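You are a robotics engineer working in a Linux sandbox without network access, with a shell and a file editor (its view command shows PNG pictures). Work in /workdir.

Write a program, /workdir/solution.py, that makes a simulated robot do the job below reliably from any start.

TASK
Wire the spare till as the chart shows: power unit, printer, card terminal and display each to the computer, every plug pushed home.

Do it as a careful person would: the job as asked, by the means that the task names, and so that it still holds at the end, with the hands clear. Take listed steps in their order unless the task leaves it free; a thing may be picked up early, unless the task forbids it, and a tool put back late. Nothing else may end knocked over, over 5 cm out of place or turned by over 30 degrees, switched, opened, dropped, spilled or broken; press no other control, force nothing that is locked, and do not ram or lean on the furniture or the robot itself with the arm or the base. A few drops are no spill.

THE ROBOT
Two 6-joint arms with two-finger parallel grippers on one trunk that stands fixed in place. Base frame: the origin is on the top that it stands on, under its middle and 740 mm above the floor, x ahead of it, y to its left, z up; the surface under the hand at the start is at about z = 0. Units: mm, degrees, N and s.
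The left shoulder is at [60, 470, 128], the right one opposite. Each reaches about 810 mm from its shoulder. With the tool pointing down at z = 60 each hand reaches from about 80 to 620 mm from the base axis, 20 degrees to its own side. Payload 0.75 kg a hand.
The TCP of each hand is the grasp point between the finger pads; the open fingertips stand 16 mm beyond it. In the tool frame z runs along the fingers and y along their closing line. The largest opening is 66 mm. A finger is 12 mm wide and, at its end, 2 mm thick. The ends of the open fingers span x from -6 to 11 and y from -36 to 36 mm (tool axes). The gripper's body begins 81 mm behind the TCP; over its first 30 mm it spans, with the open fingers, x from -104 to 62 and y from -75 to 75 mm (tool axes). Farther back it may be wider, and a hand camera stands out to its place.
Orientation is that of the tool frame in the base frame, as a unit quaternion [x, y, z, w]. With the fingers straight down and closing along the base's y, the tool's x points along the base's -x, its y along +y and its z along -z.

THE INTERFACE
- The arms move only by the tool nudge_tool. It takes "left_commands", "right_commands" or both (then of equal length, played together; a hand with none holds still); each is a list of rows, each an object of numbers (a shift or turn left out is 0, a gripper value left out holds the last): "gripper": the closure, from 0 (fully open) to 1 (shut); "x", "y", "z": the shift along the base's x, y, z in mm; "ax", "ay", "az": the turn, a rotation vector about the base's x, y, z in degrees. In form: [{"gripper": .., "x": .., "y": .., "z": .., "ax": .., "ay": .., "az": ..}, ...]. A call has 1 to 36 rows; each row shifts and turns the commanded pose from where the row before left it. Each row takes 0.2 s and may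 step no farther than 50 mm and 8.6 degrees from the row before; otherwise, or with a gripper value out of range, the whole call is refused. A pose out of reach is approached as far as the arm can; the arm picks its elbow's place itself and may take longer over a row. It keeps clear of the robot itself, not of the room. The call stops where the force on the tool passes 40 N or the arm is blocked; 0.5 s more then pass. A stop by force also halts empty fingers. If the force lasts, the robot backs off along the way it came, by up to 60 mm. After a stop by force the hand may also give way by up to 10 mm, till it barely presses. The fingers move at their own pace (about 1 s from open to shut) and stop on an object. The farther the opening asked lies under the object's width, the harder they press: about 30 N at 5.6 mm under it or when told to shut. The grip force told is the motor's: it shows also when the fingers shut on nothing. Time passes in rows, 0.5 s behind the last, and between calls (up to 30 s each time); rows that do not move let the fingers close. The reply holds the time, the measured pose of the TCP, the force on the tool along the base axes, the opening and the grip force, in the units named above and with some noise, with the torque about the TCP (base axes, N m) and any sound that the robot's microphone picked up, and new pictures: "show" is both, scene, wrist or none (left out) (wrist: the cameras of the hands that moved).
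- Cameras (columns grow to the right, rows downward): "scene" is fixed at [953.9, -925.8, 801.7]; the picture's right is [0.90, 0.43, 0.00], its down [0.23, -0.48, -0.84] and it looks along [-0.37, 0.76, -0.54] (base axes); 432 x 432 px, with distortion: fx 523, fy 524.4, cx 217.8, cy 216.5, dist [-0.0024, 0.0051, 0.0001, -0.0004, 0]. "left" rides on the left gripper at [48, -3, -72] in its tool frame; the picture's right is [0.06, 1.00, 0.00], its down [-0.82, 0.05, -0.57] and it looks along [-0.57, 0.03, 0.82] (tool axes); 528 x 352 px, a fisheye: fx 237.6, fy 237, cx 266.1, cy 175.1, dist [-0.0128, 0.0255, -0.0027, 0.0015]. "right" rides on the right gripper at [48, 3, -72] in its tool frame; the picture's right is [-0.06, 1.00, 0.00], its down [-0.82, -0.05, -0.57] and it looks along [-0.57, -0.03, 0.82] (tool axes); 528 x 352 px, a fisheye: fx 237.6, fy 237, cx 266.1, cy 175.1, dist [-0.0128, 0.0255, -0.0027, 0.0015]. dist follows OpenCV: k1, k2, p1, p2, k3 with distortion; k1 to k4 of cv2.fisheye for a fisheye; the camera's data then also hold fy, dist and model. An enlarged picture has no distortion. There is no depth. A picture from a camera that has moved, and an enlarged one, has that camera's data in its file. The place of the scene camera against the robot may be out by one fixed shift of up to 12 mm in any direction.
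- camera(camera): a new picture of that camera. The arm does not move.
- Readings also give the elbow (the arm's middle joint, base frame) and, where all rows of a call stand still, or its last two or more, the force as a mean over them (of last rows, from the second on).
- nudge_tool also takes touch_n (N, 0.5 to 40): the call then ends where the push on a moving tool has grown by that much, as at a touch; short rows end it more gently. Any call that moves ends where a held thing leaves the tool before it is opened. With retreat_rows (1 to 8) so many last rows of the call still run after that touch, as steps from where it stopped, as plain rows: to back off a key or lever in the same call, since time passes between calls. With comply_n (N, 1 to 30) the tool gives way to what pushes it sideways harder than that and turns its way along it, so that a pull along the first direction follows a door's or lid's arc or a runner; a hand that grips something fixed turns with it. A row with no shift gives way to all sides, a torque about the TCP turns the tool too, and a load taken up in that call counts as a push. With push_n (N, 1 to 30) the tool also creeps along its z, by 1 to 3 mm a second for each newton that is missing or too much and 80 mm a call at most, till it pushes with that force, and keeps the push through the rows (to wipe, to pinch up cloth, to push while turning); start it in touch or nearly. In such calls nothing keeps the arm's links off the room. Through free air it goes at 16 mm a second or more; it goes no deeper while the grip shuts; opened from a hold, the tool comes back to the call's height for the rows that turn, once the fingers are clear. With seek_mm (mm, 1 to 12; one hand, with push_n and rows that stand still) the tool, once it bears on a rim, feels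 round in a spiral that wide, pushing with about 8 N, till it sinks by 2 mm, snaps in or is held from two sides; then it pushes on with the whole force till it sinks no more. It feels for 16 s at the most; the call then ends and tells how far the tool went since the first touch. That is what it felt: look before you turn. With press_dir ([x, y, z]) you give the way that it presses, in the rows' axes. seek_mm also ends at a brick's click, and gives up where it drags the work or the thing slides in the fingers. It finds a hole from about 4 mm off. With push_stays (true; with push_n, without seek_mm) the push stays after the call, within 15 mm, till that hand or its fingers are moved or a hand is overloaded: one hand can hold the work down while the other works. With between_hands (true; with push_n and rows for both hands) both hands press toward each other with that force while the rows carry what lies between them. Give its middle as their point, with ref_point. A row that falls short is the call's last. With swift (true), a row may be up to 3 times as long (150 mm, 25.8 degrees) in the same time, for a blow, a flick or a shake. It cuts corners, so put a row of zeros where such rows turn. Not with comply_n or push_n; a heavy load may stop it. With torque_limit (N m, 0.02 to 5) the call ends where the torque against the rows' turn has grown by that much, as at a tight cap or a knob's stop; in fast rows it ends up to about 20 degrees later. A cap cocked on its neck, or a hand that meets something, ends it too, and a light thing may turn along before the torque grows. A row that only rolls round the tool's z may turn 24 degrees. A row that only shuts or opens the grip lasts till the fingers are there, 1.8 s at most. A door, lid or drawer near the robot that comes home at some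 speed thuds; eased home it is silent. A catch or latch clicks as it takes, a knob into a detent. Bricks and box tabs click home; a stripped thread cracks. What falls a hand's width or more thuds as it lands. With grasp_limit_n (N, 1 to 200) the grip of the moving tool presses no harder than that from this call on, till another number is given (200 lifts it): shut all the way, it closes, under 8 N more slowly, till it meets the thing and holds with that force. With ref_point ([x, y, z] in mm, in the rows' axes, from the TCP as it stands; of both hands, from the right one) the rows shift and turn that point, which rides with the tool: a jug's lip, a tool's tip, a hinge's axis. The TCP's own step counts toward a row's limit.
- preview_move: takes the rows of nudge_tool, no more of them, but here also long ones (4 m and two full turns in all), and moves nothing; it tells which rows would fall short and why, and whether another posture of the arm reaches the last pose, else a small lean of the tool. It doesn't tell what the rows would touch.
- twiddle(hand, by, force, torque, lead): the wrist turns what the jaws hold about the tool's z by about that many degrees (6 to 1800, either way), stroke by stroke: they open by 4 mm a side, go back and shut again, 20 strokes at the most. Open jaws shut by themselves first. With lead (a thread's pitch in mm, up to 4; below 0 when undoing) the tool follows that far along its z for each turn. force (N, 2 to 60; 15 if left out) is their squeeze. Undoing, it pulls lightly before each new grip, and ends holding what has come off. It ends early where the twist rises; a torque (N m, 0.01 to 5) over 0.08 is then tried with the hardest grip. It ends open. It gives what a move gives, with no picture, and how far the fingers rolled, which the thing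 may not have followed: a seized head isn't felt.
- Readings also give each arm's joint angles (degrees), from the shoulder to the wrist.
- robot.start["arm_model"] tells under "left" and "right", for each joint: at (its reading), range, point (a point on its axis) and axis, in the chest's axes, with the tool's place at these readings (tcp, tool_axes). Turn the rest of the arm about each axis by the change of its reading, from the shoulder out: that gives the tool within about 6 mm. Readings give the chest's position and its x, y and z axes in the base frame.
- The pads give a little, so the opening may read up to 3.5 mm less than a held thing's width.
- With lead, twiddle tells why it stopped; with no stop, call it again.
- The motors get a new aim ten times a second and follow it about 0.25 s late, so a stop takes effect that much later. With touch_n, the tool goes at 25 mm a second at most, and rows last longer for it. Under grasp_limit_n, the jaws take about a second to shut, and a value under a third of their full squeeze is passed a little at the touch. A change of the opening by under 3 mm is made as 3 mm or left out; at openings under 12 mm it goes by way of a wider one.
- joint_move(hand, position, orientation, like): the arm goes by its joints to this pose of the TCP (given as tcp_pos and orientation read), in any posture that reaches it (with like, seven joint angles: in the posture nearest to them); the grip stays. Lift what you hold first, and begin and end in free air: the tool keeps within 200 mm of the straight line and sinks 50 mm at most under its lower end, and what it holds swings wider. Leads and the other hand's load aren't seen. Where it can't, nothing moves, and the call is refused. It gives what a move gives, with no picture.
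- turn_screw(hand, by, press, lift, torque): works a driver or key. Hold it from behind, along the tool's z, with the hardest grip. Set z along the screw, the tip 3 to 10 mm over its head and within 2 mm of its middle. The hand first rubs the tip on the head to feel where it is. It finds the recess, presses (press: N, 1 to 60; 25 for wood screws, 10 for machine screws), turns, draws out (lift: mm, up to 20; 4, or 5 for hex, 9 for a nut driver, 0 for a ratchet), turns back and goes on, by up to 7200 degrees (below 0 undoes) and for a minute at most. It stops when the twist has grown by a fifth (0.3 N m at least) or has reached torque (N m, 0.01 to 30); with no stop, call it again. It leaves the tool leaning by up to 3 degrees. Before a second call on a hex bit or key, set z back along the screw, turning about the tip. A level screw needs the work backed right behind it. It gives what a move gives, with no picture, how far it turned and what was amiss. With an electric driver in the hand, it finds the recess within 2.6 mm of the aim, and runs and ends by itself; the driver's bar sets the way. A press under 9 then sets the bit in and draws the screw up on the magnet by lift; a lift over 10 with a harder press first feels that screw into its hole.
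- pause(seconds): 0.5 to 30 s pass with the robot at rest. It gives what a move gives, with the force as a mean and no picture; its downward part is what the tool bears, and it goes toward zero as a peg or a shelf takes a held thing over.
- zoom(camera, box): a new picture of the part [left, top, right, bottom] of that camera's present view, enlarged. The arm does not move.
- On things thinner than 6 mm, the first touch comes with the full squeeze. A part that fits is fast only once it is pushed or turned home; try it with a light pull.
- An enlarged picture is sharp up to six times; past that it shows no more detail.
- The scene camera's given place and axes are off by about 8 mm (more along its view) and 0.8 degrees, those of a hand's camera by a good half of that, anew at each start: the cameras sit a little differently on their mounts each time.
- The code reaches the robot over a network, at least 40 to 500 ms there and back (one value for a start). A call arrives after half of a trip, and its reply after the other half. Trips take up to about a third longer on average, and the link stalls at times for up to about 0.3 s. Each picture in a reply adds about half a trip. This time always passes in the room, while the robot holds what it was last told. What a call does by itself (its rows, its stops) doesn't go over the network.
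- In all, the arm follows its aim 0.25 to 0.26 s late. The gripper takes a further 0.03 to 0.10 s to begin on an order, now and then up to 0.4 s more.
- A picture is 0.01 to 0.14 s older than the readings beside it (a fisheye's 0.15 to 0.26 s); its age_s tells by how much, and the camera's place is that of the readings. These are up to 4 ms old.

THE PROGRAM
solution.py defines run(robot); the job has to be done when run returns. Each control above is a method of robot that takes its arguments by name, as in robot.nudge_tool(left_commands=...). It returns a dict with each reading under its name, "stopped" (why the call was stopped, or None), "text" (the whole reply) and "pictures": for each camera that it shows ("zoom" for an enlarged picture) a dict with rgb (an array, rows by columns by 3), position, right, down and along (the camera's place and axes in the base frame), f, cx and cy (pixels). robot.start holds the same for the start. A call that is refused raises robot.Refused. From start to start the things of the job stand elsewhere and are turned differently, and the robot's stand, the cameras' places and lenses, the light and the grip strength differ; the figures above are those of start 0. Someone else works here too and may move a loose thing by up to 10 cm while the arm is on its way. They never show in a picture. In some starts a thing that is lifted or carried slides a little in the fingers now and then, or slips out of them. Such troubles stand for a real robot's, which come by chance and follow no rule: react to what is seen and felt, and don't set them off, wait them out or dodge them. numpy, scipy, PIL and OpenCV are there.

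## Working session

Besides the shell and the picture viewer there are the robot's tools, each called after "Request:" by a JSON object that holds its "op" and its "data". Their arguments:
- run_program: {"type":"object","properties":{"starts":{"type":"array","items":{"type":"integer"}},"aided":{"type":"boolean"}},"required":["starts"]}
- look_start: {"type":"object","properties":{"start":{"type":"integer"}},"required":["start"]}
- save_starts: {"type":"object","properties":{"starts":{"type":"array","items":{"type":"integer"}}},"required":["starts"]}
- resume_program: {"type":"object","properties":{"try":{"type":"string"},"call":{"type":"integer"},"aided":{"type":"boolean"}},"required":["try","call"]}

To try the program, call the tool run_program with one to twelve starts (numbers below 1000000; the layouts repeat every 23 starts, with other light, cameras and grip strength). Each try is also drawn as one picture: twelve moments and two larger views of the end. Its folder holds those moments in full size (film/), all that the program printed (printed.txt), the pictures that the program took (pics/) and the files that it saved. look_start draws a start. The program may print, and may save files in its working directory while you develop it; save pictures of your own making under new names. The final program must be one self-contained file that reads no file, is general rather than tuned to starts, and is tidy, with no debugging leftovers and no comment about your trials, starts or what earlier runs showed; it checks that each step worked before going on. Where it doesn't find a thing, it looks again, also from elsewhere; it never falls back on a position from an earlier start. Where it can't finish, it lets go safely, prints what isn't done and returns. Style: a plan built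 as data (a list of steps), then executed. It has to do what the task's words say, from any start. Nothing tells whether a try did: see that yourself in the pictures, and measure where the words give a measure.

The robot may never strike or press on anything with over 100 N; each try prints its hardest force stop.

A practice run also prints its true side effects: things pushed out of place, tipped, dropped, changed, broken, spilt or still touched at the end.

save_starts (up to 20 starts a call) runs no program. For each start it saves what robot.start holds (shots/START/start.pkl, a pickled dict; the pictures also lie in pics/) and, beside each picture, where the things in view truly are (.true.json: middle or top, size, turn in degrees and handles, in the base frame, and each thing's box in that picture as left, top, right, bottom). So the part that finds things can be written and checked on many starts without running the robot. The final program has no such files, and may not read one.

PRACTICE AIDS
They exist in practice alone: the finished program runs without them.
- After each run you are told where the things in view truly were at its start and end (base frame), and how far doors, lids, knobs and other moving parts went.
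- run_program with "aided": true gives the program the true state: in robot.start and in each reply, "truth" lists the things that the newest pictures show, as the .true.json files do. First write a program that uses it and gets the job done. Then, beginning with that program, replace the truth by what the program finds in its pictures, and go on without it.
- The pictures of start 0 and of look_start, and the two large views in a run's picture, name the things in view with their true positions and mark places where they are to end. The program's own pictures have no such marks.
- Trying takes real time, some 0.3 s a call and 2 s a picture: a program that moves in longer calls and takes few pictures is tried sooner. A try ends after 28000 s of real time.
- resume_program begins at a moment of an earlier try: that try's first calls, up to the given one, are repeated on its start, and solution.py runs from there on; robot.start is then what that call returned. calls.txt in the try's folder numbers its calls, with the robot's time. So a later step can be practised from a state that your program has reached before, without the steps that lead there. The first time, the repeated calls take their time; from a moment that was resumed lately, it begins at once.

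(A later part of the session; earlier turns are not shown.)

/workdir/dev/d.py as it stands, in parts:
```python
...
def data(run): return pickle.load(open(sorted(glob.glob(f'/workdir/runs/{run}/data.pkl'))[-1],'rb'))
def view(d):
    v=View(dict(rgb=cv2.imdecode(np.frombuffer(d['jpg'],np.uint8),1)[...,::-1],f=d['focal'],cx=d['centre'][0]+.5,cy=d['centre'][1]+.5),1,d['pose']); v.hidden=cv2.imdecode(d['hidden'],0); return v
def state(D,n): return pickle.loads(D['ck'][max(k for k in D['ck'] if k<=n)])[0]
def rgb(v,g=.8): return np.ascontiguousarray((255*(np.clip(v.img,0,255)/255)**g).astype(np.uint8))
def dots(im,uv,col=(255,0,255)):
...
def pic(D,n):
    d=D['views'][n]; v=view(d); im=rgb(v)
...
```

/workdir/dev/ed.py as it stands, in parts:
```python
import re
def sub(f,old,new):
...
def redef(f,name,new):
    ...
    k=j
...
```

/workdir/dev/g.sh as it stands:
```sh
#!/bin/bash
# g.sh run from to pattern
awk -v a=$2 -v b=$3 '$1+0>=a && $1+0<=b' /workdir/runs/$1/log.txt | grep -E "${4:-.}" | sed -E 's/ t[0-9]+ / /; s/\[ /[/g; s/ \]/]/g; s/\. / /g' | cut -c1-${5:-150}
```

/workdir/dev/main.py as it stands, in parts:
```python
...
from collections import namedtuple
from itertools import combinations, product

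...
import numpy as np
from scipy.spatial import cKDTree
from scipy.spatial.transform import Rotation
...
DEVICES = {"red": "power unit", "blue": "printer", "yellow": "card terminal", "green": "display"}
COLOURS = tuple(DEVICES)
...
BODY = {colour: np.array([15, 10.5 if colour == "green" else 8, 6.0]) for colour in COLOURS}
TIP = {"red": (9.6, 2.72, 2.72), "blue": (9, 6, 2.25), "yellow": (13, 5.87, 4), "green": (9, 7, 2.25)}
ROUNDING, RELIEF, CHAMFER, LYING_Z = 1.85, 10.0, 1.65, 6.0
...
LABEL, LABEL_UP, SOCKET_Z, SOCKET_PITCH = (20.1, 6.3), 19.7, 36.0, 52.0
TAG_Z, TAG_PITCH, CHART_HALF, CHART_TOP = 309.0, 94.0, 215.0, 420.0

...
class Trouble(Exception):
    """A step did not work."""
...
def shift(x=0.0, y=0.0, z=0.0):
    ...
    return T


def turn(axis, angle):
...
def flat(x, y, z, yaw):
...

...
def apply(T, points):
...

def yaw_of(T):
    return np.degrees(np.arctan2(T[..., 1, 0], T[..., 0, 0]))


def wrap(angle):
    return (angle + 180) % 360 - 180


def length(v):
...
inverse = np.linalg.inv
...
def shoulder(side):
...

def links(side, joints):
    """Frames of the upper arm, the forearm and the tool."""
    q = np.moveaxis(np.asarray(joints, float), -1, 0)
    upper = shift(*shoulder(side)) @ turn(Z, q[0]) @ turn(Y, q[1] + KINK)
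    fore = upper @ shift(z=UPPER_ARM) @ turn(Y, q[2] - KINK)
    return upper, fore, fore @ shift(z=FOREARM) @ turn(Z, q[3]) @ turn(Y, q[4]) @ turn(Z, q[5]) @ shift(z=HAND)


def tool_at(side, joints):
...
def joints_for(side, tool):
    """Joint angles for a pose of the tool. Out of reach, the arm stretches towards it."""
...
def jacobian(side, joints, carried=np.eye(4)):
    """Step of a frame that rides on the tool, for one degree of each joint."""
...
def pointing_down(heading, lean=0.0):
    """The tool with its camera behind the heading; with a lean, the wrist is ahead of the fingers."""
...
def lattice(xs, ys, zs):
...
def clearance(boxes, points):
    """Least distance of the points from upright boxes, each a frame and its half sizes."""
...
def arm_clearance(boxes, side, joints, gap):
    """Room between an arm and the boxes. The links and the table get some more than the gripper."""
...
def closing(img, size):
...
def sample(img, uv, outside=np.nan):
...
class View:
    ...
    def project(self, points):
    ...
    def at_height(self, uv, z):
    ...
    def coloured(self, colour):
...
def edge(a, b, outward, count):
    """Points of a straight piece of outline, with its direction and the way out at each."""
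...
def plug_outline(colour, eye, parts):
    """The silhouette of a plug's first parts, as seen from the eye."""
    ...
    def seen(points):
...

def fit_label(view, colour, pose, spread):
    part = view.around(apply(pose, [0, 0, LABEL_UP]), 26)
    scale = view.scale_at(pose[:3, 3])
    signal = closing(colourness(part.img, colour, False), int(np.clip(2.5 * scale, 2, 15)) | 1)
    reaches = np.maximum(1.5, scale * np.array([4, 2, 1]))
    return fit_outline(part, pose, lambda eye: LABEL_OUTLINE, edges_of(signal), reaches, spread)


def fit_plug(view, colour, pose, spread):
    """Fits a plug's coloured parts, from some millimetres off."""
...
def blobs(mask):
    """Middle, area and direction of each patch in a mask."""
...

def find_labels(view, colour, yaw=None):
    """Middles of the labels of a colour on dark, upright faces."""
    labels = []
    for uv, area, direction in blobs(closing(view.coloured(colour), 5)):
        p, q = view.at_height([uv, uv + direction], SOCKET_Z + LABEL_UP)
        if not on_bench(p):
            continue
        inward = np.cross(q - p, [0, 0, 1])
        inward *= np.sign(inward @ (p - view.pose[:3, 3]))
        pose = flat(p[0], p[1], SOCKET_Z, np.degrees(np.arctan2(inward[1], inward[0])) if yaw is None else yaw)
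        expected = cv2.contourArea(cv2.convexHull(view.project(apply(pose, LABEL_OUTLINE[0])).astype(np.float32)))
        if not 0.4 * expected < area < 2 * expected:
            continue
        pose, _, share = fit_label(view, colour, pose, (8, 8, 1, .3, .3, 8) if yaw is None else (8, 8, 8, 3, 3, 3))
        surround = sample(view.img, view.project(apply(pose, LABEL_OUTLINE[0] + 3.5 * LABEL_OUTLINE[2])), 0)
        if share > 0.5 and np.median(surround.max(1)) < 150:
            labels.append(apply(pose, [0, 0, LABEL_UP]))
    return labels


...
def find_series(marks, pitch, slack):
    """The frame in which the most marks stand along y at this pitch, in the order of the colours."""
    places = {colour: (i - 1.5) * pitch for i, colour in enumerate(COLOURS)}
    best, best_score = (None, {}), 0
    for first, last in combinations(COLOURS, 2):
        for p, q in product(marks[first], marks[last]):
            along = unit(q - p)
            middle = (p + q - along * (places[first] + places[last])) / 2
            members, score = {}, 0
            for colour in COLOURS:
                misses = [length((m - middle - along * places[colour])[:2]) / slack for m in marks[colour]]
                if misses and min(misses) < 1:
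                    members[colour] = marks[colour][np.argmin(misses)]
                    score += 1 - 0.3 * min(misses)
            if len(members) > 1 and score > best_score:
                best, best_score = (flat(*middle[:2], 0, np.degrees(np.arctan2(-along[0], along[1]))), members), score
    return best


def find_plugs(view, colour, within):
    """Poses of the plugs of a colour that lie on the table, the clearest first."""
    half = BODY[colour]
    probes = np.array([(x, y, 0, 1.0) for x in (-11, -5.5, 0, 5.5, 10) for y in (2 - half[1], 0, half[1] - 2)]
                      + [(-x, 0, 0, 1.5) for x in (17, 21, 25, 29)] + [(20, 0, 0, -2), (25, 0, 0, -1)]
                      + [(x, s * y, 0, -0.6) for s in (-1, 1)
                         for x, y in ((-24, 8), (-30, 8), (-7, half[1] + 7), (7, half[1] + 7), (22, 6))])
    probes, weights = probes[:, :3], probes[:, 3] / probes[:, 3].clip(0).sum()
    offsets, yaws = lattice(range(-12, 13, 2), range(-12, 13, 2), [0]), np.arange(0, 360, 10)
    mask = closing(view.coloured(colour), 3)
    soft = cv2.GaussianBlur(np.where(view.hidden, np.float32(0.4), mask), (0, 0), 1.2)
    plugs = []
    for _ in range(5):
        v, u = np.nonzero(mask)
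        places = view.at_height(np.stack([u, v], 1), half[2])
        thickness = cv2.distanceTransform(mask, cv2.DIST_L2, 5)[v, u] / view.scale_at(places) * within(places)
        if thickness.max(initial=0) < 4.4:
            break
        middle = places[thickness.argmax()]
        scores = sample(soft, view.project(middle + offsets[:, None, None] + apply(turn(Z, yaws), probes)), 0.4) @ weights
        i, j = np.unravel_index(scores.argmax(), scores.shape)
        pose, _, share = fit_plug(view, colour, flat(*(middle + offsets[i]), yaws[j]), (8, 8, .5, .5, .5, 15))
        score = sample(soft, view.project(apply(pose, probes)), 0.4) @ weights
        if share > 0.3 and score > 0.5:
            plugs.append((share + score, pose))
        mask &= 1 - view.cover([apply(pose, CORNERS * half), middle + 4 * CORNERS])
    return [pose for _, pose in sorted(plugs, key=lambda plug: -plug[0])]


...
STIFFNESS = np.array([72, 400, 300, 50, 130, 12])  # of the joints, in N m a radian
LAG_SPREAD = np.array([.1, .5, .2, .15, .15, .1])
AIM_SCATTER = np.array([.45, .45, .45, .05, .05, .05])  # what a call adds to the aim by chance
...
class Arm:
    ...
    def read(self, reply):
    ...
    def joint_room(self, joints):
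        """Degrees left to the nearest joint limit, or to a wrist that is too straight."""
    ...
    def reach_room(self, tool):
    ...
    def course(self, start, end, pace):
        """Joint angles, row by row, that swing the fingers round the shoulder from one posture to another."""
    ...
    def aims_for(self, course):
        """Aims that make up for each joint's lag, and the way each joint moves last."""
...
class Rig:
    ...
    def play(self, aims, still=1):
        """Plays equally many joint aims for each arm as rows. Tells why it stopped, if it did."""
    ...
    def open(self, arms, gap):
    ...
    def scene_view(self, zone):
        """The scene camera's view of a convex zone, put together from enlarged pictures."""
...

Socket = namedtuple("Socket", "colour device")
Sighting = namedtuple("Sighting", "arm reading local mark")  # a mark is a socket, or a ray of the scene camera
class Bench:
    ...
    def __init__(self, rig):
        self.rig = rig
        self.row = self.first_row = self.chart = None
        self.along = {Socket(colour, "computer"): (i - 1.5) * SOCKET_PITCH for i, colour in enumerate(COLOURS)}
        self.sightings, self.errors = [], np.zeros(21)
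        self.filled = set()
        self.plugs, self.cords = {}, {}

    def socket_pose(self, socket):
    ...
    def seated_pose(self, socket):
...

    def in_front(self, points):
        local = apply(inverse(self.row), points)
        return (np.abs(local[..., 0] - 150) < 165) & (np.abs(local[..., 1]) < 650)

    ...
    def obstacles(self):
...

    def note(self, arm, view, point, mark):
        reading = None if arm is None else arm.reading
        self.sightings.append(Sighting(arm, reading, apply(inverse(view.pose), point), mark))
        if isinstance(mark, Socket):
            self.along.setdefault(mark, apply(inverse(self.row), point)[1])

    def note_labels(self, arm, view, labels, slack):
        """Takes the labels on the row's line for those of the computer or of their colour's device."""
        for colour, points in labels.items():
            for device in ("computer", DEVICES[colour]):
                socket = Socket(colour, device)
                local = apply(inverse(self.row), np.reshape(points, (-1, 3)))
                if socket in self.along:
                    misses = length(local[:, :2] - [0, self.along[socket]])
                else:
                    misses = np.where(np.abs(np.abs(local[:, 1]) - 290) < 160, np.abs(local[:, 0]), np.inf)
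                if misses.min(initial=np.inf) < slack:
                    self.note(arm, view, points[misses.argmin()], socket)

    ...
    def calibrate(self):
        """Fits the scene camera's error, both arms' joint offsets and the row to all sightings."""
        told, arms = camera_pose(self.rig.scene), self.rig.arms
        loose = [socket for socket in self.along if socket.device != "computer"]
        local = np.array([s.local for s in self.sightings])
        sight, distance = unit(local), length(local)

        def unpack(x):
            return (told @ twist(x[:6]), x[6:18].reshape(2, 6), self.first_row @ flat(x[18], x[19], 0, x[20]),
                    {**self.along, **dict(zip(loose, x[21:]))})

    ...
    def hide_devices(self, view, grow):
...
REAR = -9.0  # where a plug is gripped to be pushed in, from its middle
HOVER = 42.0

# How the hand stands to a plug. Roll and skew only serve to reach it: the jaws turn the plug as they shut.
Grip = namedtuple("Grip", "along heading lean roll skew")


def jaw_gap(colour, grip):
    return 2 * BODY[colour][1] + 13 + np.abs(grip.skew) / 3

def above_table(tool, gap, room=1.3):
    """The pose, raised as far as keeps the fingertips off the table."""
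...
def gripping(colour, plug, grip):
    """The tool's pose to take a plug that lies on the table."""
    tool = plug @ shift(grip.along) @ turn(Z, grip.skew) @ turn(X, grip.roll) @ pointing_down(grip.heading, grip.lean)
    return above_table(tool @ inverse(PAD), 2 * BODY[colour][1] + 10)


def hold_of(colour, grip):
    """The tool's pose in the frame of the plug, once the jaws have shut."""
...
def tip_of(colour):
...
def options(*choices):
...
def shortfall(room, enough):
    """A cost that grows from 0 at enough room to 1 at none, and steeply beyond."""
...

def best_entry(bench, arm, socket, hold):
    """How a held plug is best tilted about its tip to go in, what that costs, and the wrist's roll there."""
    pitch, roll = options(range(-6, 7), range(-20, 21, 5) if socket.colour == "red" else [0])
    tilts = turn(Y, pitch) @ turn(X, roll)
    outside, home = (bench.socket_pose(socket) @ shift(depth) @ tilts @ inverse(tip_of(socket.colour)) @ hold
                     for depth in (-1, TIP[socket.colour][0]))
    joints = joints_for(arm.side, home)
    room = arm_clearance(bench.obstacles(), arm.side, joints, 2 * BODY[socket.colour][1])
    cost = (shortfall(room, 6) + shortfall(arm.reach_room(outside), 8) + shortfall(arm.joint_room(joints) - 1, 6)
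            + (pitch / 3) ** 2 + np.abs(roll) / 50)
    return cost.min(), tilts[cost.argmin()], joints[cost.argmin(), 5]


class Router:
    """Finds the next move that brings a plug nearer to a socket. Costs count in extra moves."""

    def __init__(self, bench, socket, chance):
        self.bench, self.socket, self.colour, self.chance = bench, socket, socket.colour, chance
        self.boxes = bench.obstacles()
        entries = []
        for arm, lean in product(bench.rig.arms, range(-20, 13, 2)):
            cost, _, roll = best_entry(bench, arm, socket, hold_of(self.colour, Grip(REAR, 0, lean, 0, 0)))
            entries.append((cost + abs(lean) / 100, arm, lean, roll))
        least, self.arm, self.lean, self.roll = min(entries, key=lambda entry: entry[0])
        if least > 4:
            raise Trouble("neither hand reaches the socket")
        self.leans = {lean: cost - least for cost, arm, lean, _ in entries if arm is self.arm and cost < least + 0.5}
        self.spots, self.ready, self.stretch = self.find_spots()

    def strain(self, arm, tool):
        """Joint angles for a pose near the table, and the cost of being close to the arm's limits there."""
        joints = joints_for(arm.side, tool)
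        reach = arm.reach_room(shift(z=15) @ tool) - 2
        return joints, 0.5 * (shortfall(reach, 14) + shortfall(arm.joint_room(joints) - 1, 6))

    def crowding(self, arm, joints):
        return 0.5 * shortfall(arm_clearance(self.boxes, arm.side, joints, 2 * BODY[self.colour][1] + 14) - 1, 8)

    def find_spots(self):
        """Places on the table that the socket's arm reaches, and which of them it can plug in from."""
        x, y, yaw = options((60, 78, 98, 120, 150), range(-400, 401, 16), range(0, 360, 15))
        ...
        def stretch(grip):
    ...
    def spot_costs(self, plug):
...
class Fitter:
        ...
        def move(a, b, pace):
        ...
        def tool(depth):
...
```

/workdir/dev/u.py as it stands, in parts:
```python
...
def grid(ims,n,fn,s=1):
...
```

View /workdir/v/a.png

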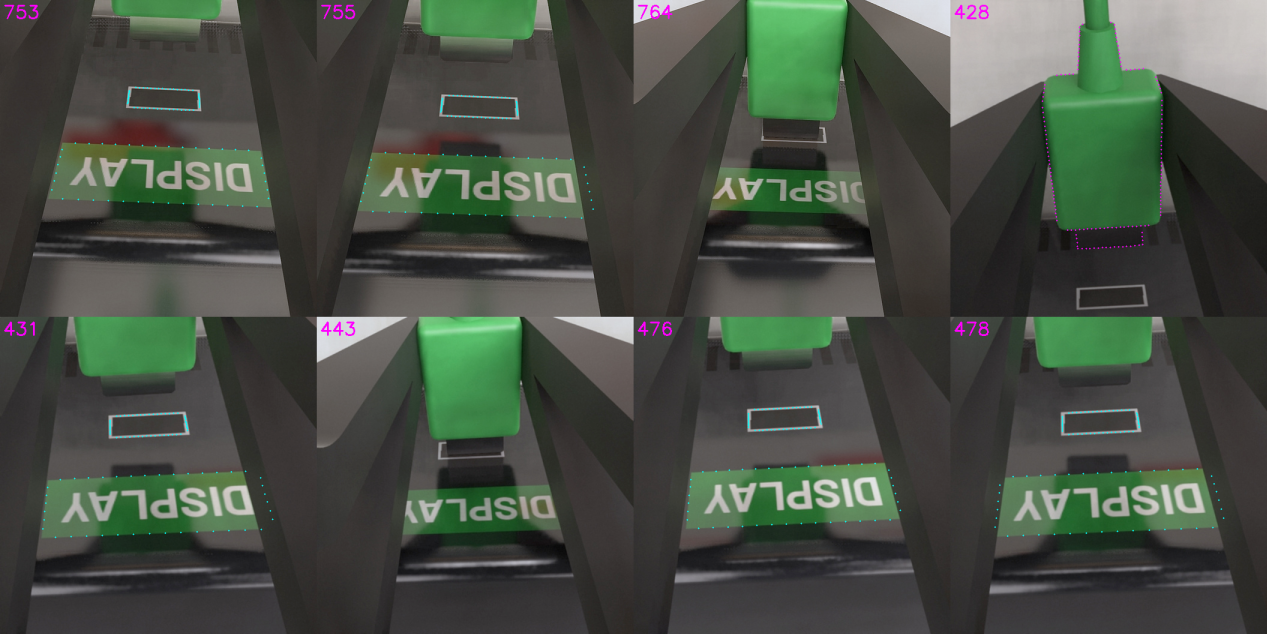

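```bash
cd /workdir/dev; ./g.sh 022_start2 755 765 'near|push' 100;./g.sh 022_start19 432 444 'near|push' 100; cat > tmp.py <<'E'
from d import *
D=data('022_start3'); ims=[pic(D,n) for n in (16,32,37)]
for n in (16,32,37):
    v=view(D['views'][n]); print(n,find_labels(v,'red',None if n==16 else 180),[(uv,a) for uv,a,_ in blobs(closing(v.coloured('red'),5))])
grid(ims,3,'../v/a.png',.8)
E
python tmp.py
```

```text
756 near [-7.2 1.7 -0.6 -0.2 0.1 0.1]
757 near [-2.7 -1.2 0.8 0.1 -0.2 0.1]
758 near [-0.6 0.3 -0 -0.1 0.2 0.1]
759 push 0 [0.2 -0.7 -0.5 0.1 0.4 0.3] [2.2 -3 1.9]
760 push 3 [0.2 -0.6 -0.3 0.3 0.2 0.4] [-4.9 10.4 0.8]
761 push 6 [0.2 -0.5 -0.2 0.2 0.1 0.3] [-4.1 15.7 2.6]
762 push 9 [0.3 -0.5 -0.3 0.2 -0 0.1] [15.2 -4.8 -2.4]
432 near [-5.8 0.2 0.9 -0.1 -0.2 0.2]
433 near [-2.4 -0.6 0.6 0.2 0.3 -0.3]
434 near [-1.9 -0.8 0.6 -0.2 0.1 -0.]
435 near [-10 -1 1.4 -0.2 0.3 -0.1]
436 near [-6.6 0.3 -2.3 -0 -0.3 -0.2]
437 near [-2.9 0.4 0.4 0 -0.3 0.1]
438 push 0 [0.7 1.4 0.1 -0.5 0.5 -0.3] [1.4 1 1.2]
439 push 3 [0.8 1.4 0.1 -0.4 0.5 -0.3] [-12.8 -16.1 1.]
440 push 6 [0.8 1.4 0.1 -0.3 0.4 -0.3] [-3.9 -12.5 0.8]
441 push 9 [1 1.3 0.2 -0.3 0.3 0.4] [10.2 -0.2 -2.2]
16 [array([ 431.78, -201.18,   56.31])] [(array([1149.99, 1139.68]), 37056.5), (array([1159.33, 1048.56]), 556.5), (array([1467.74,  982.5 ]), 527.5), (array([964.81, 889.85]), 937.0), (array([712.09, 734.58]), 726.0), (array([1085.3 ,  298.41]), 139.5), (array([1082.02,  337.92]), 7833.5), (array([1428.95,  218.07]), 94.0), (array([1409.18,  224.68]), 1845.5)]
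32 [] [(array([267.84, 520.13]), 68.0), (array([312.06, 507.41]), 188.5), (array([158.21, 498.81]), 79.5), (array([395.71, 487.84]), 2231.5), (array([ 56.26, 164.06]), 650.5), (array([204.11, 142.29]), 7613.0), (array([114.06, 141.79]), 5263.0)]
37 [array([ 442.02, -249.7 ,   60.39]), array([ 440.73, -443.51,   62.71])] [(array([280.9 , 524.53]), 231.0), (array([251.3, 435.3]), 244.5), (array([205.91, 435.32]), 128.5), (array([247.42, 391.5 ]), 73.5), (array([189.31, 376.04]), 169.5), (array([212.57, 377.74]), 236.0), (array([322.2, 351.3]), 442.0)]
```

View /workdir/v/a.png

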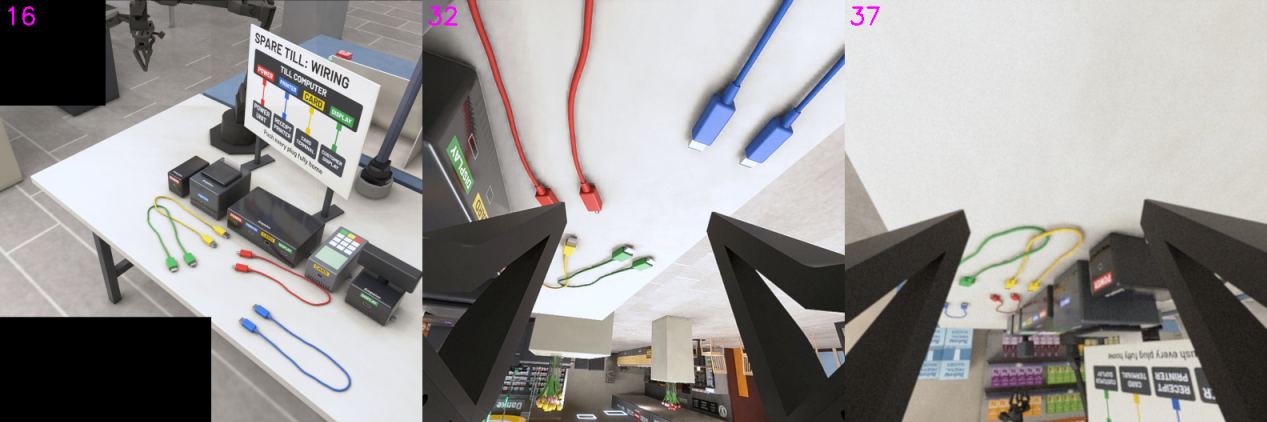

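```bash
cd /workdir/dev; cp -r src src_v1; python - <<'E'
from ed import *
sub('a_base','from itertools import combinations, product','from itertools import combinations, cycle, permutations, product')
sub('a_base','from scipy.spatial import cKDTree','from scipy.ndimage import gaussian_filter, map_coordinates\nfrom scipy.sparse.csgraph import dijkstra\nfrom scipy.spatial import cKDTree')
sub('a_base','TAG_Z, TAG_PITCH','''CORD_Z, LEAD_WIDTH = 2.0, 50.0  # a slack lead lies in a U, with its plugs side by side
BEND_BACK, HALF_LEAD = 228.0, 243.0  # from the plugs to the U's bend, straight and along the cord
TABLE_FRONT, TABLE_HALF, ROW_HALF = 245.0, 700.0, 375.0  # from the middle of the computer's face
TAG_Z, TAG_PITCH''')
sub('a_base','def wrap(angle):','''def bearing(v):
    return np.degrees(np.arctan2(v[..., 1], v[..., 0]))


def wrap(angle):''')
sub('a_base','''def yaw_of(T):
    return np.degrees(np.arctan2(T[..., 1, 0], T[..., 0, 0]))


''','')
sub('a_base','def wrap(angle):','''def yaw_of(T):
    return bearing(T[..., 0])


def wrap(angle):''')
sub('a_base','def links(side, joints):','''def radius(side, poses):
    return length(poses[..., :2, 3] - shoulder(side)[:2])


def links(side, joints):''')
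sub('a_base','def radius(side','def stretch(side')
sub('b_vision','np.degrees(np.arctan2(inward[1], inward[0]))','bearing(inward)')
sub('b_vision','np.degrees(np.arctan2(-along[0], along[1]))','bearing(along) - 90')
sub('b_vision','''        pose, _, share = fit_plug(view, colour, flat(*(middle + offsets[i]), yaws[j]), (8, 8, .5, .5, .5, 15))
''','''        doubt = 500 / length(middle - view.pose[:3, 3])
        pose, _, share = fit_plug(view, colour, flat(*middle + offsets[i], yaws[j]), (8, 8, doubt, doubt, doubt, 15))
''')
sub('b_vision','''            plugs.append((share + score, pose))''','''            plugs.append((share + score, flat(*view.at_height(view.project(pose[:3, 3]), LYING_Z), yaw_of(pose))))''')
redef('c_rig','press','''
    def press(self, arm, tool, point, force, rows=2):
        """Aims at a pose, and so far beyond that the soft joints exert a force at a frame on the tool.

        The arm counts as blocked when its waist lags too far, so the other joints take over from there.
        """
        joints = joints_for(arm.side, tool)
        levers = np.degrees(jacobian(arm.side, joints, point)[:3].T) / 1000
        excess = levers[0] @ force - np.clip(levers[0] @ force, -WAIST_TORQUE, WAIST_TORQUE)
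        if excess:
            sideways = (tool @ point)[:3, Y]
            force = force - sideways * np.clip(excess / (levers[0] @ sideways), -12, 12)
        aim = arm.aims_for(joints[None])[0][0] + np.degrees(levers @ force / STIFFNESS)
        return self.play({arm: np.linspace(arm.aim, aim, rows + 1)[1:]}, 0)
''')
sub('c_rig','LAG_SPREAD = ','WAIST_TORQUE = 8.5  # N m\nLAG_SPREAD = ')
sub('d_bench','''        self.plugs, self.cords = {}, {}
''','''        self.plugs, self.cords, self.laid = [], {}, {}

    def local(self, points):
        return apply(inverse(self.row), points)

    def sockets(self, colour):
        """A lead's sockets, first that of the plug which lies on the left when both point at the row."""
        sockets = [Socket(colour, "computer"), Socket(colour, DEVICES[colour])]
        if sockets[1] not in self.along:
            raise Trouble(f"the {DEVICES[colour]} has not been found")
        return sorted(sockets, key=self.along.get)

    def loose(self, colour):
        return 2 - sum(socket.colour == colour for socket in self.filled)
''')
redef('d_bench','in_front','''
    def on_table(self, points):
        x, y, _ = np.moveaxis(self.local(points), -1, 0)
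        return (x > np.where(np.abs(y) > ROW_HALF, -130, -12)) & (x < TABLE_FRONT + 40) & (np.abs(y) < TABLE_HALF)
''')
redef('d_bench','note','''
    def note(self, arm, view, point, mark):
        reading = None if arm is None else arm.reading
        self.sightings.append(Sighting(arm, reading, apply(inverse(view.pose), point), mark))
        if isinstance(mark, Socket):
            self.along.setdefault(mark, self.local(point)[1])
''')
redef('d_bench','note_labels','''
    def note_labels(self, arm, view):
        """Takes the labels on the row's line for those of the computer or of their colour's device."""
        for colour in COLOURS:
            if arm is None:
                points, slack = find_labels(view, colour, yaw_of(self.row) + 180, (8, 8, 1, .3, .3, 2)), 20
            else:
                points, slack = find_labels(view, colour, yaw_of(self.row) + 180, (8, 8, 8, 3, 3, 3)), 60
                points = [point for point in points if length(point - view.pose[:3, 3]) < HAND_SIGHT]
            x, y, _ = self.local(np.reshape(points, (-1, 3))).T
            for socket in (Socket(colour, "computer"), Socket(colour, DEVICES[colour])):
                if socket in self.along:
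                    misses = np.hypot(x, y - self.along[socket])
                else:
                    misses = np.where((np.abs(y) > 145) & (np.abs(y) < ROW_HALF), np.abs(x), np.inf)
                if misses.min(initial=np.inf) < slack:
                    self.note(arm, view, points[misses.argmin()], socket)
        self.calibrate()
''')
sub('d_bench','Socket = namedtuple','HAND_SIGHT = 340.0  # how far off a hand\'s camera still places things well\n\nSocket = namedtuple')
sub('d_bench','''        told, arms = camera_pose''','''        if not self.sightings:
            return
        told, arms = camera_pose''')
sub('b_vision','def find_labels(view, colour, yaw=None):','def find_labels(view, colour, yaw=None, spread=(8, 8, 1, .3, .3, 8)):')
sub('b_vision','pose, (8, 8, 1, .3, .3, 8) if yaw is None else (8, 8, 8, 3, 3, 3))','pose, spread)')
redef('d_bench','survey','''
    def table_view(self):
        return self.rig.scene_view(apply(self.row, lattice((-20, TABLE_FRONT + 25), (-560, 560), (0, 40))))

    def forget_leads(self):
        self.plugs, self.cords = [], {colour: np.zeros((0, 3)) for colour in COLOURS}

    def cord_points(self, view, colour, within):
        """What a view shows of a lead. One that is plugged in sags from its sockets to the table."""
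        uv = np.argwhere(view.coloured(colour))[:, ::-1]
        points = view.at_height(uv, CORD_Z)
        for _ in range(0 if self.loose(colour) else 4):
            points = view.at_height(uv, np.interp(self.local(points)[:, :1], (45, 170), (SOCKET_Z, CORD_Z)))
        return 2 * np.unique((points[within(points)] / 2).round(), axis=0)

    def note_leads(self, view, colour, sight):
        """Adds the cords that a view shows, and the loose plugs of one colour."""
        def within(points):
            return self.on_table(points) & (length(points - view.pose[:3, 3]) < sight)

        self.hide_devices(view, 5)
        for each in COLOURS:
            self.cords[each] = np.r_[self.cords[each], self.cord_points(view, each, within)]
        self.plugs += [plug for plug in find_plugs(view, colour, within)
                       if all(length(plug[:3, 3] - known[:3, 3]) > 22 for known in self.plugs)]
        del self.plugs[self.loose(colour):]

    def bend(self, colour):
        """The frame at the middle of a loose lead, with its x towards the plugs, if that has been seen."""
        cord = self.cords[colour]
        if not self.plugs:
            return None
        points = np.r_[[plug[:3, 3] for plug in self.plugs], 4 * np.unique((cord / 4).round(), axis=0)]
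        tree = cKDTree(points[:, :2])
        run = dijkstra(tree.sparse_distance_matrix(tree, 26).tocsr(), indices=range(len(self.plugs)), min_only=True)
        off = np.abs(run - HALF_LEAD)
        if off.min() > 20:
            return None
        middle = points[off.argmin()]
        return flat(*middle[:2], 0, bearing(cord[length(cord - middle) < 90].mean(0) - middle))

    def shows_plug(self, view, socket):
        top = apply(self.seated_pose(socket), lattice(range(-10, 11, 5), (-4, 0, 4), [LYING_Z]))
        return sample(view.coloured(socket.colour), view.project(top), 0).mean() > 0.3
''')
s=open('src/e_grips.py').read()
s=s[:s.index('def best_entry')]
s+='''def best_entry(bench, arm, socket, hold):
    """How a held plug is best tilted about its tip to go in, what that costs, and the wrist's roll there."""
    pitch, roll = options(range(-6, 7), range(-20, 21, 5) if socket.colour == "red" else [0])
    tilts = turn(Y, pitch - SAG) @ turn(X, roll)
    outside, home = (bench.socket_pose(socket) @ shift(depth) @ tilts @ inverse(tip_of(socket.colour)) @ hold
                     for depth in (-1, TIP[socket.colour][0]))
    joints = joints_for(arm.side, home)
    room = arm_clearance(bench.obstacles(), arm.side, joints, 2 * BODY[socket.colour][1])
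    cost = (shortfall(room, 6) + shortfall(arm.reach_room(outside), 8) + shortfall(arm.joint_room(joints) - 1, 6)
            + (pitch / 3) ** 2 + np.abs(roll) / 50)
    return cost.min(), tilts[cost.argmin()], joints[cost.argmin(), 5]


def sprung(plugs, mates, side):
    """Plugs that lie free, turned as far as their springy cord turns them against the table's friction."""
    chord = (plugs - mates)[..., :2, 3]
    splay = 1.35 * np.degrees(np.arcsin(np.clip((length(chord) - LEAD_WIDTH) / 400, 0, 1)))
    off = wrap(bearing(chord) + side * (splay - 90) - yaw_of(plugs))
    return plugs @ turn(Z, off - np.clip(off, -25, 25))


def nearness(tree, points, reach):
    """From 1 on one of the tree's points to 0 that far from all of them."""
    return np.maximum(1 - tree.query(points[..., :2], distance_upper_bound=np.max(reach))[0] / reach, 0) ** 2


class Router:
    """Finds the next move that brings a lead's plugs nearer to their sockets. Costs count in extra moves."""

    def __init__(self, bench, colour, chance):
        self.bench, self.colour, self.chance = bench, colour, chance
        self.boxes = bench.obstacles()
        left, right = bench.sockets(colour)
        self.mate, self.side = {left: right, right: left}, {left: 1, right: -1}
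        self.entries = {socket: self.find_entry(socket) for socket in (left, right) if socket not in bench.filled}
        self.others = bench.clutter(colour)

    def strain(self, arm, tool):
        """Joint angles for a pose near the table, and the cost of being close to the arm's limits there."""
        joints = joints_for(arm.side, tool)
        reach = arm.reach_room(shift(z=15) @ tool) - 2
        return joints, 0.5 * (shortfall(reach, 14) + shortfall(arm.joint_room(joints) - 1, 6))

    def crowding(self, arm, joints):
        return 0.5 * shortfall(arm_clearance(self.boxes, arm.side, joints, 2 * BODY[self.colour][1] + 18) - 2, 8)

    def find_entry(self, socket):
        choices = []
        for arm, lean in product(self.bench.rig.arms, range(-20, 15, 2)):
            cost, _, roll = best_entry(self.bench, arm, socket, hold_of(self.colour, Grip(REAR, 0, lean, 0, 0)))
            choices.append((cost + abs(lean) / 100, arm, lean, roll))
        least, arm, best, roll = min(choices, key=lambda choice: choice[0])
        if least > 4:
            raise Trouble("neither hand reaches the socket")
        leans = {lean: cost - least for cost, its, lean, _ in choices if its is arm and cost < least + 0.5}
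        x, y, yaw = np.meshgrid(*SPOT_AXES, indexing="ij")
        spots = self.bench.socket_pose(socket) @ flat(x, y, LYING_Z - SOCKET_Z, yaw)
        readiness = np.full(x.shape, UNREADY)
        for lean in {best, min(leans)}:
            joints, cost = self.strain(arm, gripping(self.colour, spots, Grip(REAR, 0, lean, 0, 0)))
            cost += leans[lean]
            better = (cost < readiness) & (np.abs(joints[..., 5] - roll) < 150)
            cost[better] += self.crowding(arm, joints[better])
            readiness[better] = np.minimum(cost, readiness)[better]
        return Entry(arm, roll, leans, gaussian_filter(readiness, (0.7, 0.7, 1.2)))

    def clutter(self, plugs):
        points = apply(plugs, lattice((-26, REAR, 6, 22), [0], [0]))
        return nearness(self.others, points, [22, 36, 26, 20]) @ [0.6, 2.5, 1, 0.5]

    def to_go(self, socket, plugs):
        """The cost of getting a plug that lies like this into its socket."""
        entry, local = self.entries[socket], inverse(self.bench.socket_pose(socket)) @ plugs.reshape(-1, 4, 4)
        x, y, yaw = place = local[:, 0, 3], local[:, 1, 3], yaw_of(local)
        index = [(value - axis.start) / axis.step for value, axis in zip(place, SPOT_AXES)]
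        cost = map_coordinates(entry.readiness, index, order=1, cval=UNREADY) + np.hypot(x + 70, y) / 600 + np.abs(yaw) / 400
        beyond = np.maximum(stretch(entry.arm.side, plugs) - 650, 0)
        return cost.reshape(plugs.shape[:-2]) + beyond / 80 + self.clutter(plugs)

    def afterwards(self, first, plugs):
        """The same for the lead's other plug, once the first is in."""
        second, seated = self.mate[first], self.bench.seated_pose(first)
        local = apply(inverse(seated), plugs[..., :3, 3])
        hemmed_in = np.clip((55 - self.side[second] * local[..., 1]) / 35, 0, 1.5)
        dragged = np.maximum(length(local) - 260, 0) / 100
        return self.to_go(second, sprung(plugs, seated, self.side[second])) + hemmed_in + dragged

    def outlook(self, plugs):
        """The cost of finishing the lead, with its loose plugs given by their sockets."""
        if len(plugs) == 1:
            (socket, plug), = plugs.items()
            return self.afterwards(self.mate[socket], plug)
        return np.minimum(*(self.to_go(a, plugs[a]) + self.afterwards(a, plugs[b]) for a, b in permutations(plugs)))

    def lay_costs(self, lays):
        return self.outlook({socket: lays @ shift(0, side * LEAD_WIDTH / 2, LYING_Z) for socket, side in self.side.items()})

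    def loose_plugs(self):
        """The loose plugs by their sockets, such that the lead does not cross itself."""
        def crossing(plugs):
            return sum(side * apply(inverse(a), b[:3, 3])[1] for side, a, b in zip((1, -1), plugs, plugs[::-1]))

        if len(self.bench.plugs) < len(self.entries):
            raise Trouble("a plug is not in sight")
        return dict(zip(self.entries, min(permutations(self.bench.plugs), key=crossing)))

    def spots(self, socket):
        """Places to put a socket's plug down, with their costs."""
        plugs, mate, side = self.loose_plugs(), self.mate[socket], self.side[socket]
        x, y, yaw = options((62, 78, 95, 115, 140), range(-400, 401, 16), range(60, 301, 12))
        spots = self.bench.row @ flat(x, y, LYING_Z, yaw)
        spots = spots[clearance(self.boxes, apply(spots, [[-30, 0, 0], [0, 0, 0], [28, 0, 0]])) > 25]
        if mate in plugs:
            cost = self.outlook({socket: sprung(spots, plugs[mate], side), mate: sprung(plugs[mate], spots, -side)})
            cost += np.maximum(length((spots - plugs[mate])[:, :3, 3]) - 240, 0) / 100
        else:
            cost = self.outlook({socket: spots})
        cord, way = self.bench.cords[self.colour], inverse(plugs[socket]) @ spots
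        own = cKDTree(cord[length(cord - plugs[socket][:3, 3]) > 40, :2])
        cost += 0.4 * nearness(own, spots[:, :3, 3], 30) + length(way[:, :3, 3]) / 1000 + np.abs(yaw_of(way)) / 800
        return spots, cost + self.chance(len(spots))

    def set_down(self, arm, hold, wrist_roll, spots, spot_costs):
        """The best pose in which to let go of a held plug, with its cost."""
        rolls = np.array([0, -12, 12, -24, 24])
        tools = above_table(spots[:, None] @ turn(X, rolls) @ hold, 2 * BODY[self.colour][1] + 10, 2)
        joints, cost = self.strain(arm, tools)
        cost += spot_costs[:, None] + (rolls / 40) ** 2 + shortfall(170 - np.abs(joints[..., 5] - wrist_roll), 20)
        best = np.argsort(cost, axis=None)[:150]
        cost = cost.ravel()[best] + self.crowding(arm, joints.reshape(-1, 6)[best])
        return cost.min(), tools.reshape(-1, 4, 4)[best[cost.argmin()]]

    def best_grip(self, arm, plug, along, heading, lean):
        roll, skew = options((0, -5, 5, -10, 10), (0, -9, 9, -18, 18, -27, 27))
        joints, cost = self.strain(arm, gripping(self.colour, plug, Grip(along, heading, lean, roll, skew)))
        cost += self.crowding(arm, joints) + 0.3 * (roll / 10) ** 2 + 0.2 * (skew / 18) ** 2
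        i = cost.argmin()
        return cost[i] + self.chance(1)[0], Grip(along, heading, lean, roll[i], skew[i]), joints[i, 5]

    def moves(self, socket, plugs):
        """The ways to take a socket's plug, to plug it in or to put it elsewhere, each with its cost."""
        entry, plug, mate = self.entries[socket], plugs[socket], self.mate[socket]
        rest = self.afterwards(socket, plugs[mate]) if mate in plugs else 0
        for lean, extra in entry.leans.items():
            cost, grip, roll = self.best_grip(entry.arm, plug, REAR, 0, lean)
            if cost < 1.5 and abs(roll - entry.roll) < 190:
                yield cost + extra + rest, Move(entry.arm, socket, plug, grip, None)
        spots = self.spots(socket)
        for arm, heading, lean in product(self.bench.rig.arms, (0, 180), (-37, -25, -12, 0, 12, 25, 37)):
            cost, grip, roll = self.best_grip(arm, plug, -2, heading, lean)
            if cost < 1.5:
                onward = self.set_down(arm, hold_of(self.colour, grip), roll, *spots)[0]
                if onward < 12:
                    yield 0.6 + cost + onward + 0.25 * (lean / 37) ** 2, Move(arm, socket, plug, grip, spots)

    def next_move(self):
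        plugs = self.loose_plugs()
        moves = [move for socket in plugs for move in self.moves(socket, plugs)]
        if not moves:
            raise Trouble("no plug can be gripped where it lies")
        return min(moves, key=lambda move: move[0])[1]


# ------------------------------------------------------------------------------------- carrying leads

FINGERTIP, PINCH_GAP = shift(3.5, 0, 16), 18.0

# In the frame of a slack lead, which is between its plugs: its points, and the way of its bend as it is laid.
SLACK_LEAD = np.r_[lattice(range(25, -201, -15), (-25, 25), [0]), lattice([-222], (-15, 15), [0])]
LAYING = shift(np.r_[35, 35 - (BEND_BACK + 35) * np.sin(np.radians(range(0, 91, 15)))], 0,
               np.r_[305, 8 + 242 * np.cos(np.radians(range(0, 91, 15)))])
LIFTING = shift([0, 0, 25, 70, 110], 0, [0, HOVER, 140, 230, 305])  # from where the bend lay

# A hold on a cord: where, how its normal is turned from the lead's heading, how the hand stands, and the lift.
Pinch = namedtuple("Pinch", "cost arm spot off heading lean lift")
Haul = namedtuple("Haul", "cost pinch lay laying final")


def pinching(arm, places, heading, lean):
    """The tool that holds a cord at these frames, tilted towards the shoulder as far as its reach demands."""
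    upright = places @ pointing_down(heading, lean) @ inverse(FINGERTIP)
    points = places[..., :3, 3]
    pivot = flat(*np.moveaxis(points, -1, 0), bearing(points - shoulder(arm.side)))
    local, tilt = inverse(pivot) @ upright, np.zeros(upright.shape[:-2])
    for _ in range(14):
        tilt += np.clip((14 - arm.reach_room(pivot @ turn(Y, tilt) @ local)) / 3.7, 0, 8)
    return pivot @ turn(Y, tilt) @ local


class Hauler:
    """Plans how a whole lead is lifted by its bend and laid down slack, clear of the others."""

    def __init__(self, bench, colour, chance):
        self.bench, self.colour, self.chance = bench, colour, chance
        self.boxes, self.others = bench.obstacles(), bench.clutter(colour)

    def way_costs(self, arm, tools):
        """The cost of following poses, which run along the last of their axes."""
        joints = joints_for(arm.side, tools)
        jumps = np.abs(np.diff(joints, axis=-2)).max((-1, -2), initial=0)
        cost = 0.5 * (shortfall(arm.reach_room(tools), 8) + shortfall(arm.joint_room(joints) - 1, 8)).max(-1) + 9 * (jumps > 90)
        fair = cost < 2
        cost[fair] += 0.5 * shortfall(arm_clearance(self.boxes, arm.side, joints[fair], PINCH_GAP) - 3, 10).max(-1)
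        return cost

    def pinch_costs(self, arm, lifts):
        """For the ways of lifting a cord, the costs and poses of each stand of the hand, and those stands."""
        heading, lean = options((-90, 90), range(-48, 49, 12))
        tools = pinching(arm, lifts[:, None], heading[:, None], lean[:, None])
        roll = np.degrees(np.arcsin(tools[:, :, 0, 2, Y]))
        cluttered = nearness(self.others, apply(lifts[:, 0], lattice((-10, 0, 10), [0], [0])), 16).sum(-1)
        cost = self.way_costs(arm, tools) + (roll / 22) ** 4 + (roll / 40) ** 2 + 0.25 * (lean / 48) ** 2
        return cost + cluttered[:, None], tools, heading, lean

    def pinches(self, arm, bend):
        """The arm's best holds near the bend, with the camera on either side."""
        cord = self.bench.cords[self.colour]
        near = cord[length(cord - bend[:3, 3]) < 22]
        near = near[np.argsort(near @ bend[:3, Y])][np.linspace(0, len(near) - 1, 7).astype(int)]
        pieces = [cord[length(cord - point) < 10] for point in near]
        spots = np.array([piece.mean(0) for piece in pieces])
        tangents = np.array([np.linalg.svd(piece - piece.mean(0))[2][0] for piece in pieces])
        offs = (bearing(tangents) - yaw_of(bend)) % 180 - 90
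        lifts = flat(*spots.T[:2], 0, yaw_of(bend))[:, None] @ LIFTING @ turn(Z, offs)[:, None]
        out = np.maximum(75 - self.bench.local(lifts[..., :3, 3])[..., 0], 0) * [0, 0, 0.5, 1, 1]
        lifts[..., :3, 3] += out[..., None] * self.bench.row[:3, X]
        cost, tools, heading, lean = self.pinch_costs(arm, lifts)
        cost += (length(spots - bend[:3, 3]) / 80 + self.chance(len(spots)))[:, None]
        for way in (-90, 90):
            i, j = np.unravel_index((cost + 99 * (heading != way)).argmin(), cost.shape)
            if cost[i, j] < 4:
                yield Pinch(cost[i, j], arm, spots[i], offs[i], heading[j], lean[j], tools[i, j])

    def lays(self):
        """Places where the lead can lie, with the cost of what it lies on and of hanging over the edge."""
        x, y, yaw = options(range(-40, 201, 15), range(-620, 621, 20), range(0, 360, 15))
        lays = self.bench.row @ flat(x, y, 0, yaw)
        x, y, _ = np.moveaxis(self.bench.local(apply(lays, [[35, 0, 0], [-BEND_BACK, 0, 0]])), -1, 0)
        fits = (x < TABLE_FRONT + np.array([-45, 55])).all(1) & (x > -90).all(1) & (np.abs(y) < TABLE_HALF - 70).all(1)
        lays, overhang = lays[fits], np.maximum(x[fits, 1] - TABLE_FRONT + 15, 0)
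        points = apply(lays, SLACK_LEAD)
        free = (clearance(self.boxes, points) > 15) & (clearance(self.boxes, apply(lays, [[35, 0, 20]])) > 42)
        return lays[free], (overhang / 200 + nearness(self.others, points, 20).mean(1))[free]

    def hauls(self, pinch, lays, costs, final):
        """The best ways to lay the lead from this hold."""
        arm, best = pinch.arm, np.argsort(costs)[:80]
        places = lays[best, None] @ LAYING @ turn(Z, pinch.off)
        tangent = pointing_down(pinch.heading, pinch.lean)[Y, :3]
        for share in (1, 0.3):
            tools = pinching(arm, places, pinch.heading, share * pinch.lean)
            astray = (inverse(places) @ tools)[..., :3, :3] @ tangent
            cost = (pinch.cost + costs[best] + self.way_costs(arm, tools) + 0.5 * astray[:, -1, 2] ** 2
                    + (wrap(bearing(astray) - 90) ** 2).max(1) / 50 ** 2)
            for i in np.argsort(cost)[:6]:
                swing = arm.course(*joints_for(arm.side, np.array([pinch.lift[-1], tools[i, 0]])), 25)
                hanging = apply(tool_at(arm.side, swing), FINGERTIP[None, :3, 3]) - [0, 0, BEND_BACK + 25]
                room = min(arm_clearance(self.boxes, arm.side, swing, 0).min(), clearance(self.boxes, hanging).min() - 15)
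                yield Haul(cost[i] + 0.3 * shortfall(room, 20), pinch, lays[best[i]], tools[i], final[best[i]])

    def best_haul(self, bend, goal_costs):
        """Straight to where the goal costs least, or to where the other hand can take the lead on."""
        lays, costs = self.lays()
        goals, bends = costs + goal_costs(lays) + self.chance(len(lays)), lays @ shift(-BEND_BACK)
        effort = {arm: sum((np.maximum(stretch(arm.side, T) - 600, 0) / 150) ** 4 for T in (lays @ LAYING[0], bends))
                  for arm in self.bench.rig.arms}
        hauls = []
        for arm, other in permutations(effort):
            pinches = list(self.pinches(arm, bend))
            shared = (effort[arm] < 1) & (stretch(other.side, bends) < 730) & bool(pinches)
            relayed = np.where(shared, costs + 0.6 + (goals + effort[other]).min(), np.inf)
            relayed[shared] += self.pinch_costs(other, bends[shared, None])[0].min(1)
            relayed += np.maximum(stretch(other.side, bends) - 600, 0) / 300 + nearness(self.others, bends[:, :3, 3], 40)
            for pinch in pinches:
                hauls += self.hauls(pinch, lays, np.minimum(goals, relayed) + effort[arm], goals < relayed)
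        best = min(hauls, key=lambda haul: haul.cost, default=None)
        if best is None or best.cost > 12:
            raise Trouble("the lead cannot be taken by its bend")
        return best


'''
s=s.replace('HOVER = 42.0\n','''HOVER = 42.0
SAG = 2.5  # how far a plug's tip dips as the arm gives under the push
UNREADY = 1.5  # the cost of a plug that has to be moved before it can be plugged in
SPOT_AXES = range(-195, -44, 15), range(-300, 301, 15), range(-110, 111, 10)  # x, y and yaw before a socket
''').replace('''"along heading lean roll skew")
''','''"along heading lean roll skew")
# How a socket is served: the arm, its wrist's roll, the leans with their costs, and the cost of each spot.
Entry = namedtuple("Entry", "arm roll leans readiness")
Move = namedtuple("Move", "arm socket plug grip spots")  # with no spots, the plug goes into its socket
''')
s=s.replace('plug @ shift(grip.along) @ turn(Z, grip.skew)','plug @ shift(grip.along) @ turn(Z, grip.skew)')
open('src/e_grips.py','w').write(s)
sub('d_bench','    def bend(self','''    def clutter(self, colour):
        """A tree of the points where other leads lie, and of where cords come out of sockets."""
        points = [self.laid.get(each, cord) if len(cord) < 200 else cord for each, cord in self.cords.items() if each != colour]
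        points += [apply(self.socket_pose(socket), lattice(range(-90, 0, 5), [0], [0])) for socket in self.filled]
        return cKDTree(np.concatenate(points)[:, :2])

    def bend(self''')
E
cat src/*.py > main.py; cat > tmp.py <<'E'
from d import *
for r,n,c,p in (('022_start2',81,'red',(525,10.7,6)),('022_start3',111,'red',(482,-173,6)),('022_start16',725,'yellow',(411,-97.6,6))):
    D=data(r); F=state(D,n); v=view(D['views'][n]);F.bench.hide_devices(v,12)
    print([np.r_[q[:2,3],yaw_of(q)] for q in find_plugs(v,c,lambda P:length(P-p)<90)])
    uv=v.project(p).astype(int); print(v.hidden[uv[1],uv[0]])
E
python tmp.py
```

```text
[array([ 476.48,   21.41, -111.75]), array([ 516.31,    5.02, -112.79])]
0
[array([ 450.7 , -156.63,  -77.15]), array([ 479.27, -174.94, -133.43])]
0
[]
0
```

```bash
cd /workdir/dev; sed -i 's/pivot @ turn(Y, tilt) @ local/pivot @ turn(Y, -tilt) @ local/' src/e_grips.py; cat > tmp.py <<'E'
from d import *
r,n,c,p='022_start16',725,'yellow',(411,-97.6,6)
D=data(r); F=state(D,n); v=view(D['views'][n]);F.bench.hide_devices(v,12); im=rgb(v); im[v.hidden>0]//=2
f=M.fit_plug
def g(*a):
    r=f(*a); print(a[2][:3,3],yaw_of(a[2]),r[0][:3,3],yaw_of(r[0]),r[1:]); dots(im,v.project(apply(r[0],plug_outline(c,(inverse(r[0])@v.pose)[:3,3],3)[0]))); return r
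M.fit_plug=g
find_plugs(v,c,lambda P:length(P-p)<90); grid([im,np.dstack([v.coloured(c)*255]*3)],2,'../v/a.png',.8)
E
python tmp.py
```

```text
[ 405.27 -100.53    6.  ] -19.999999999999993 [ 403.61 -102.56    1.27] -6.66185234143477 (np.float64(0.13513513513513514), np.float64(0.13513513513513514))
[391.56 -96.82   6.  ] 180.0 [394.08 -93.53   5.82] -175.93480789219672 (np.float64(0.2), np.float64(0.12727272727272726))
```

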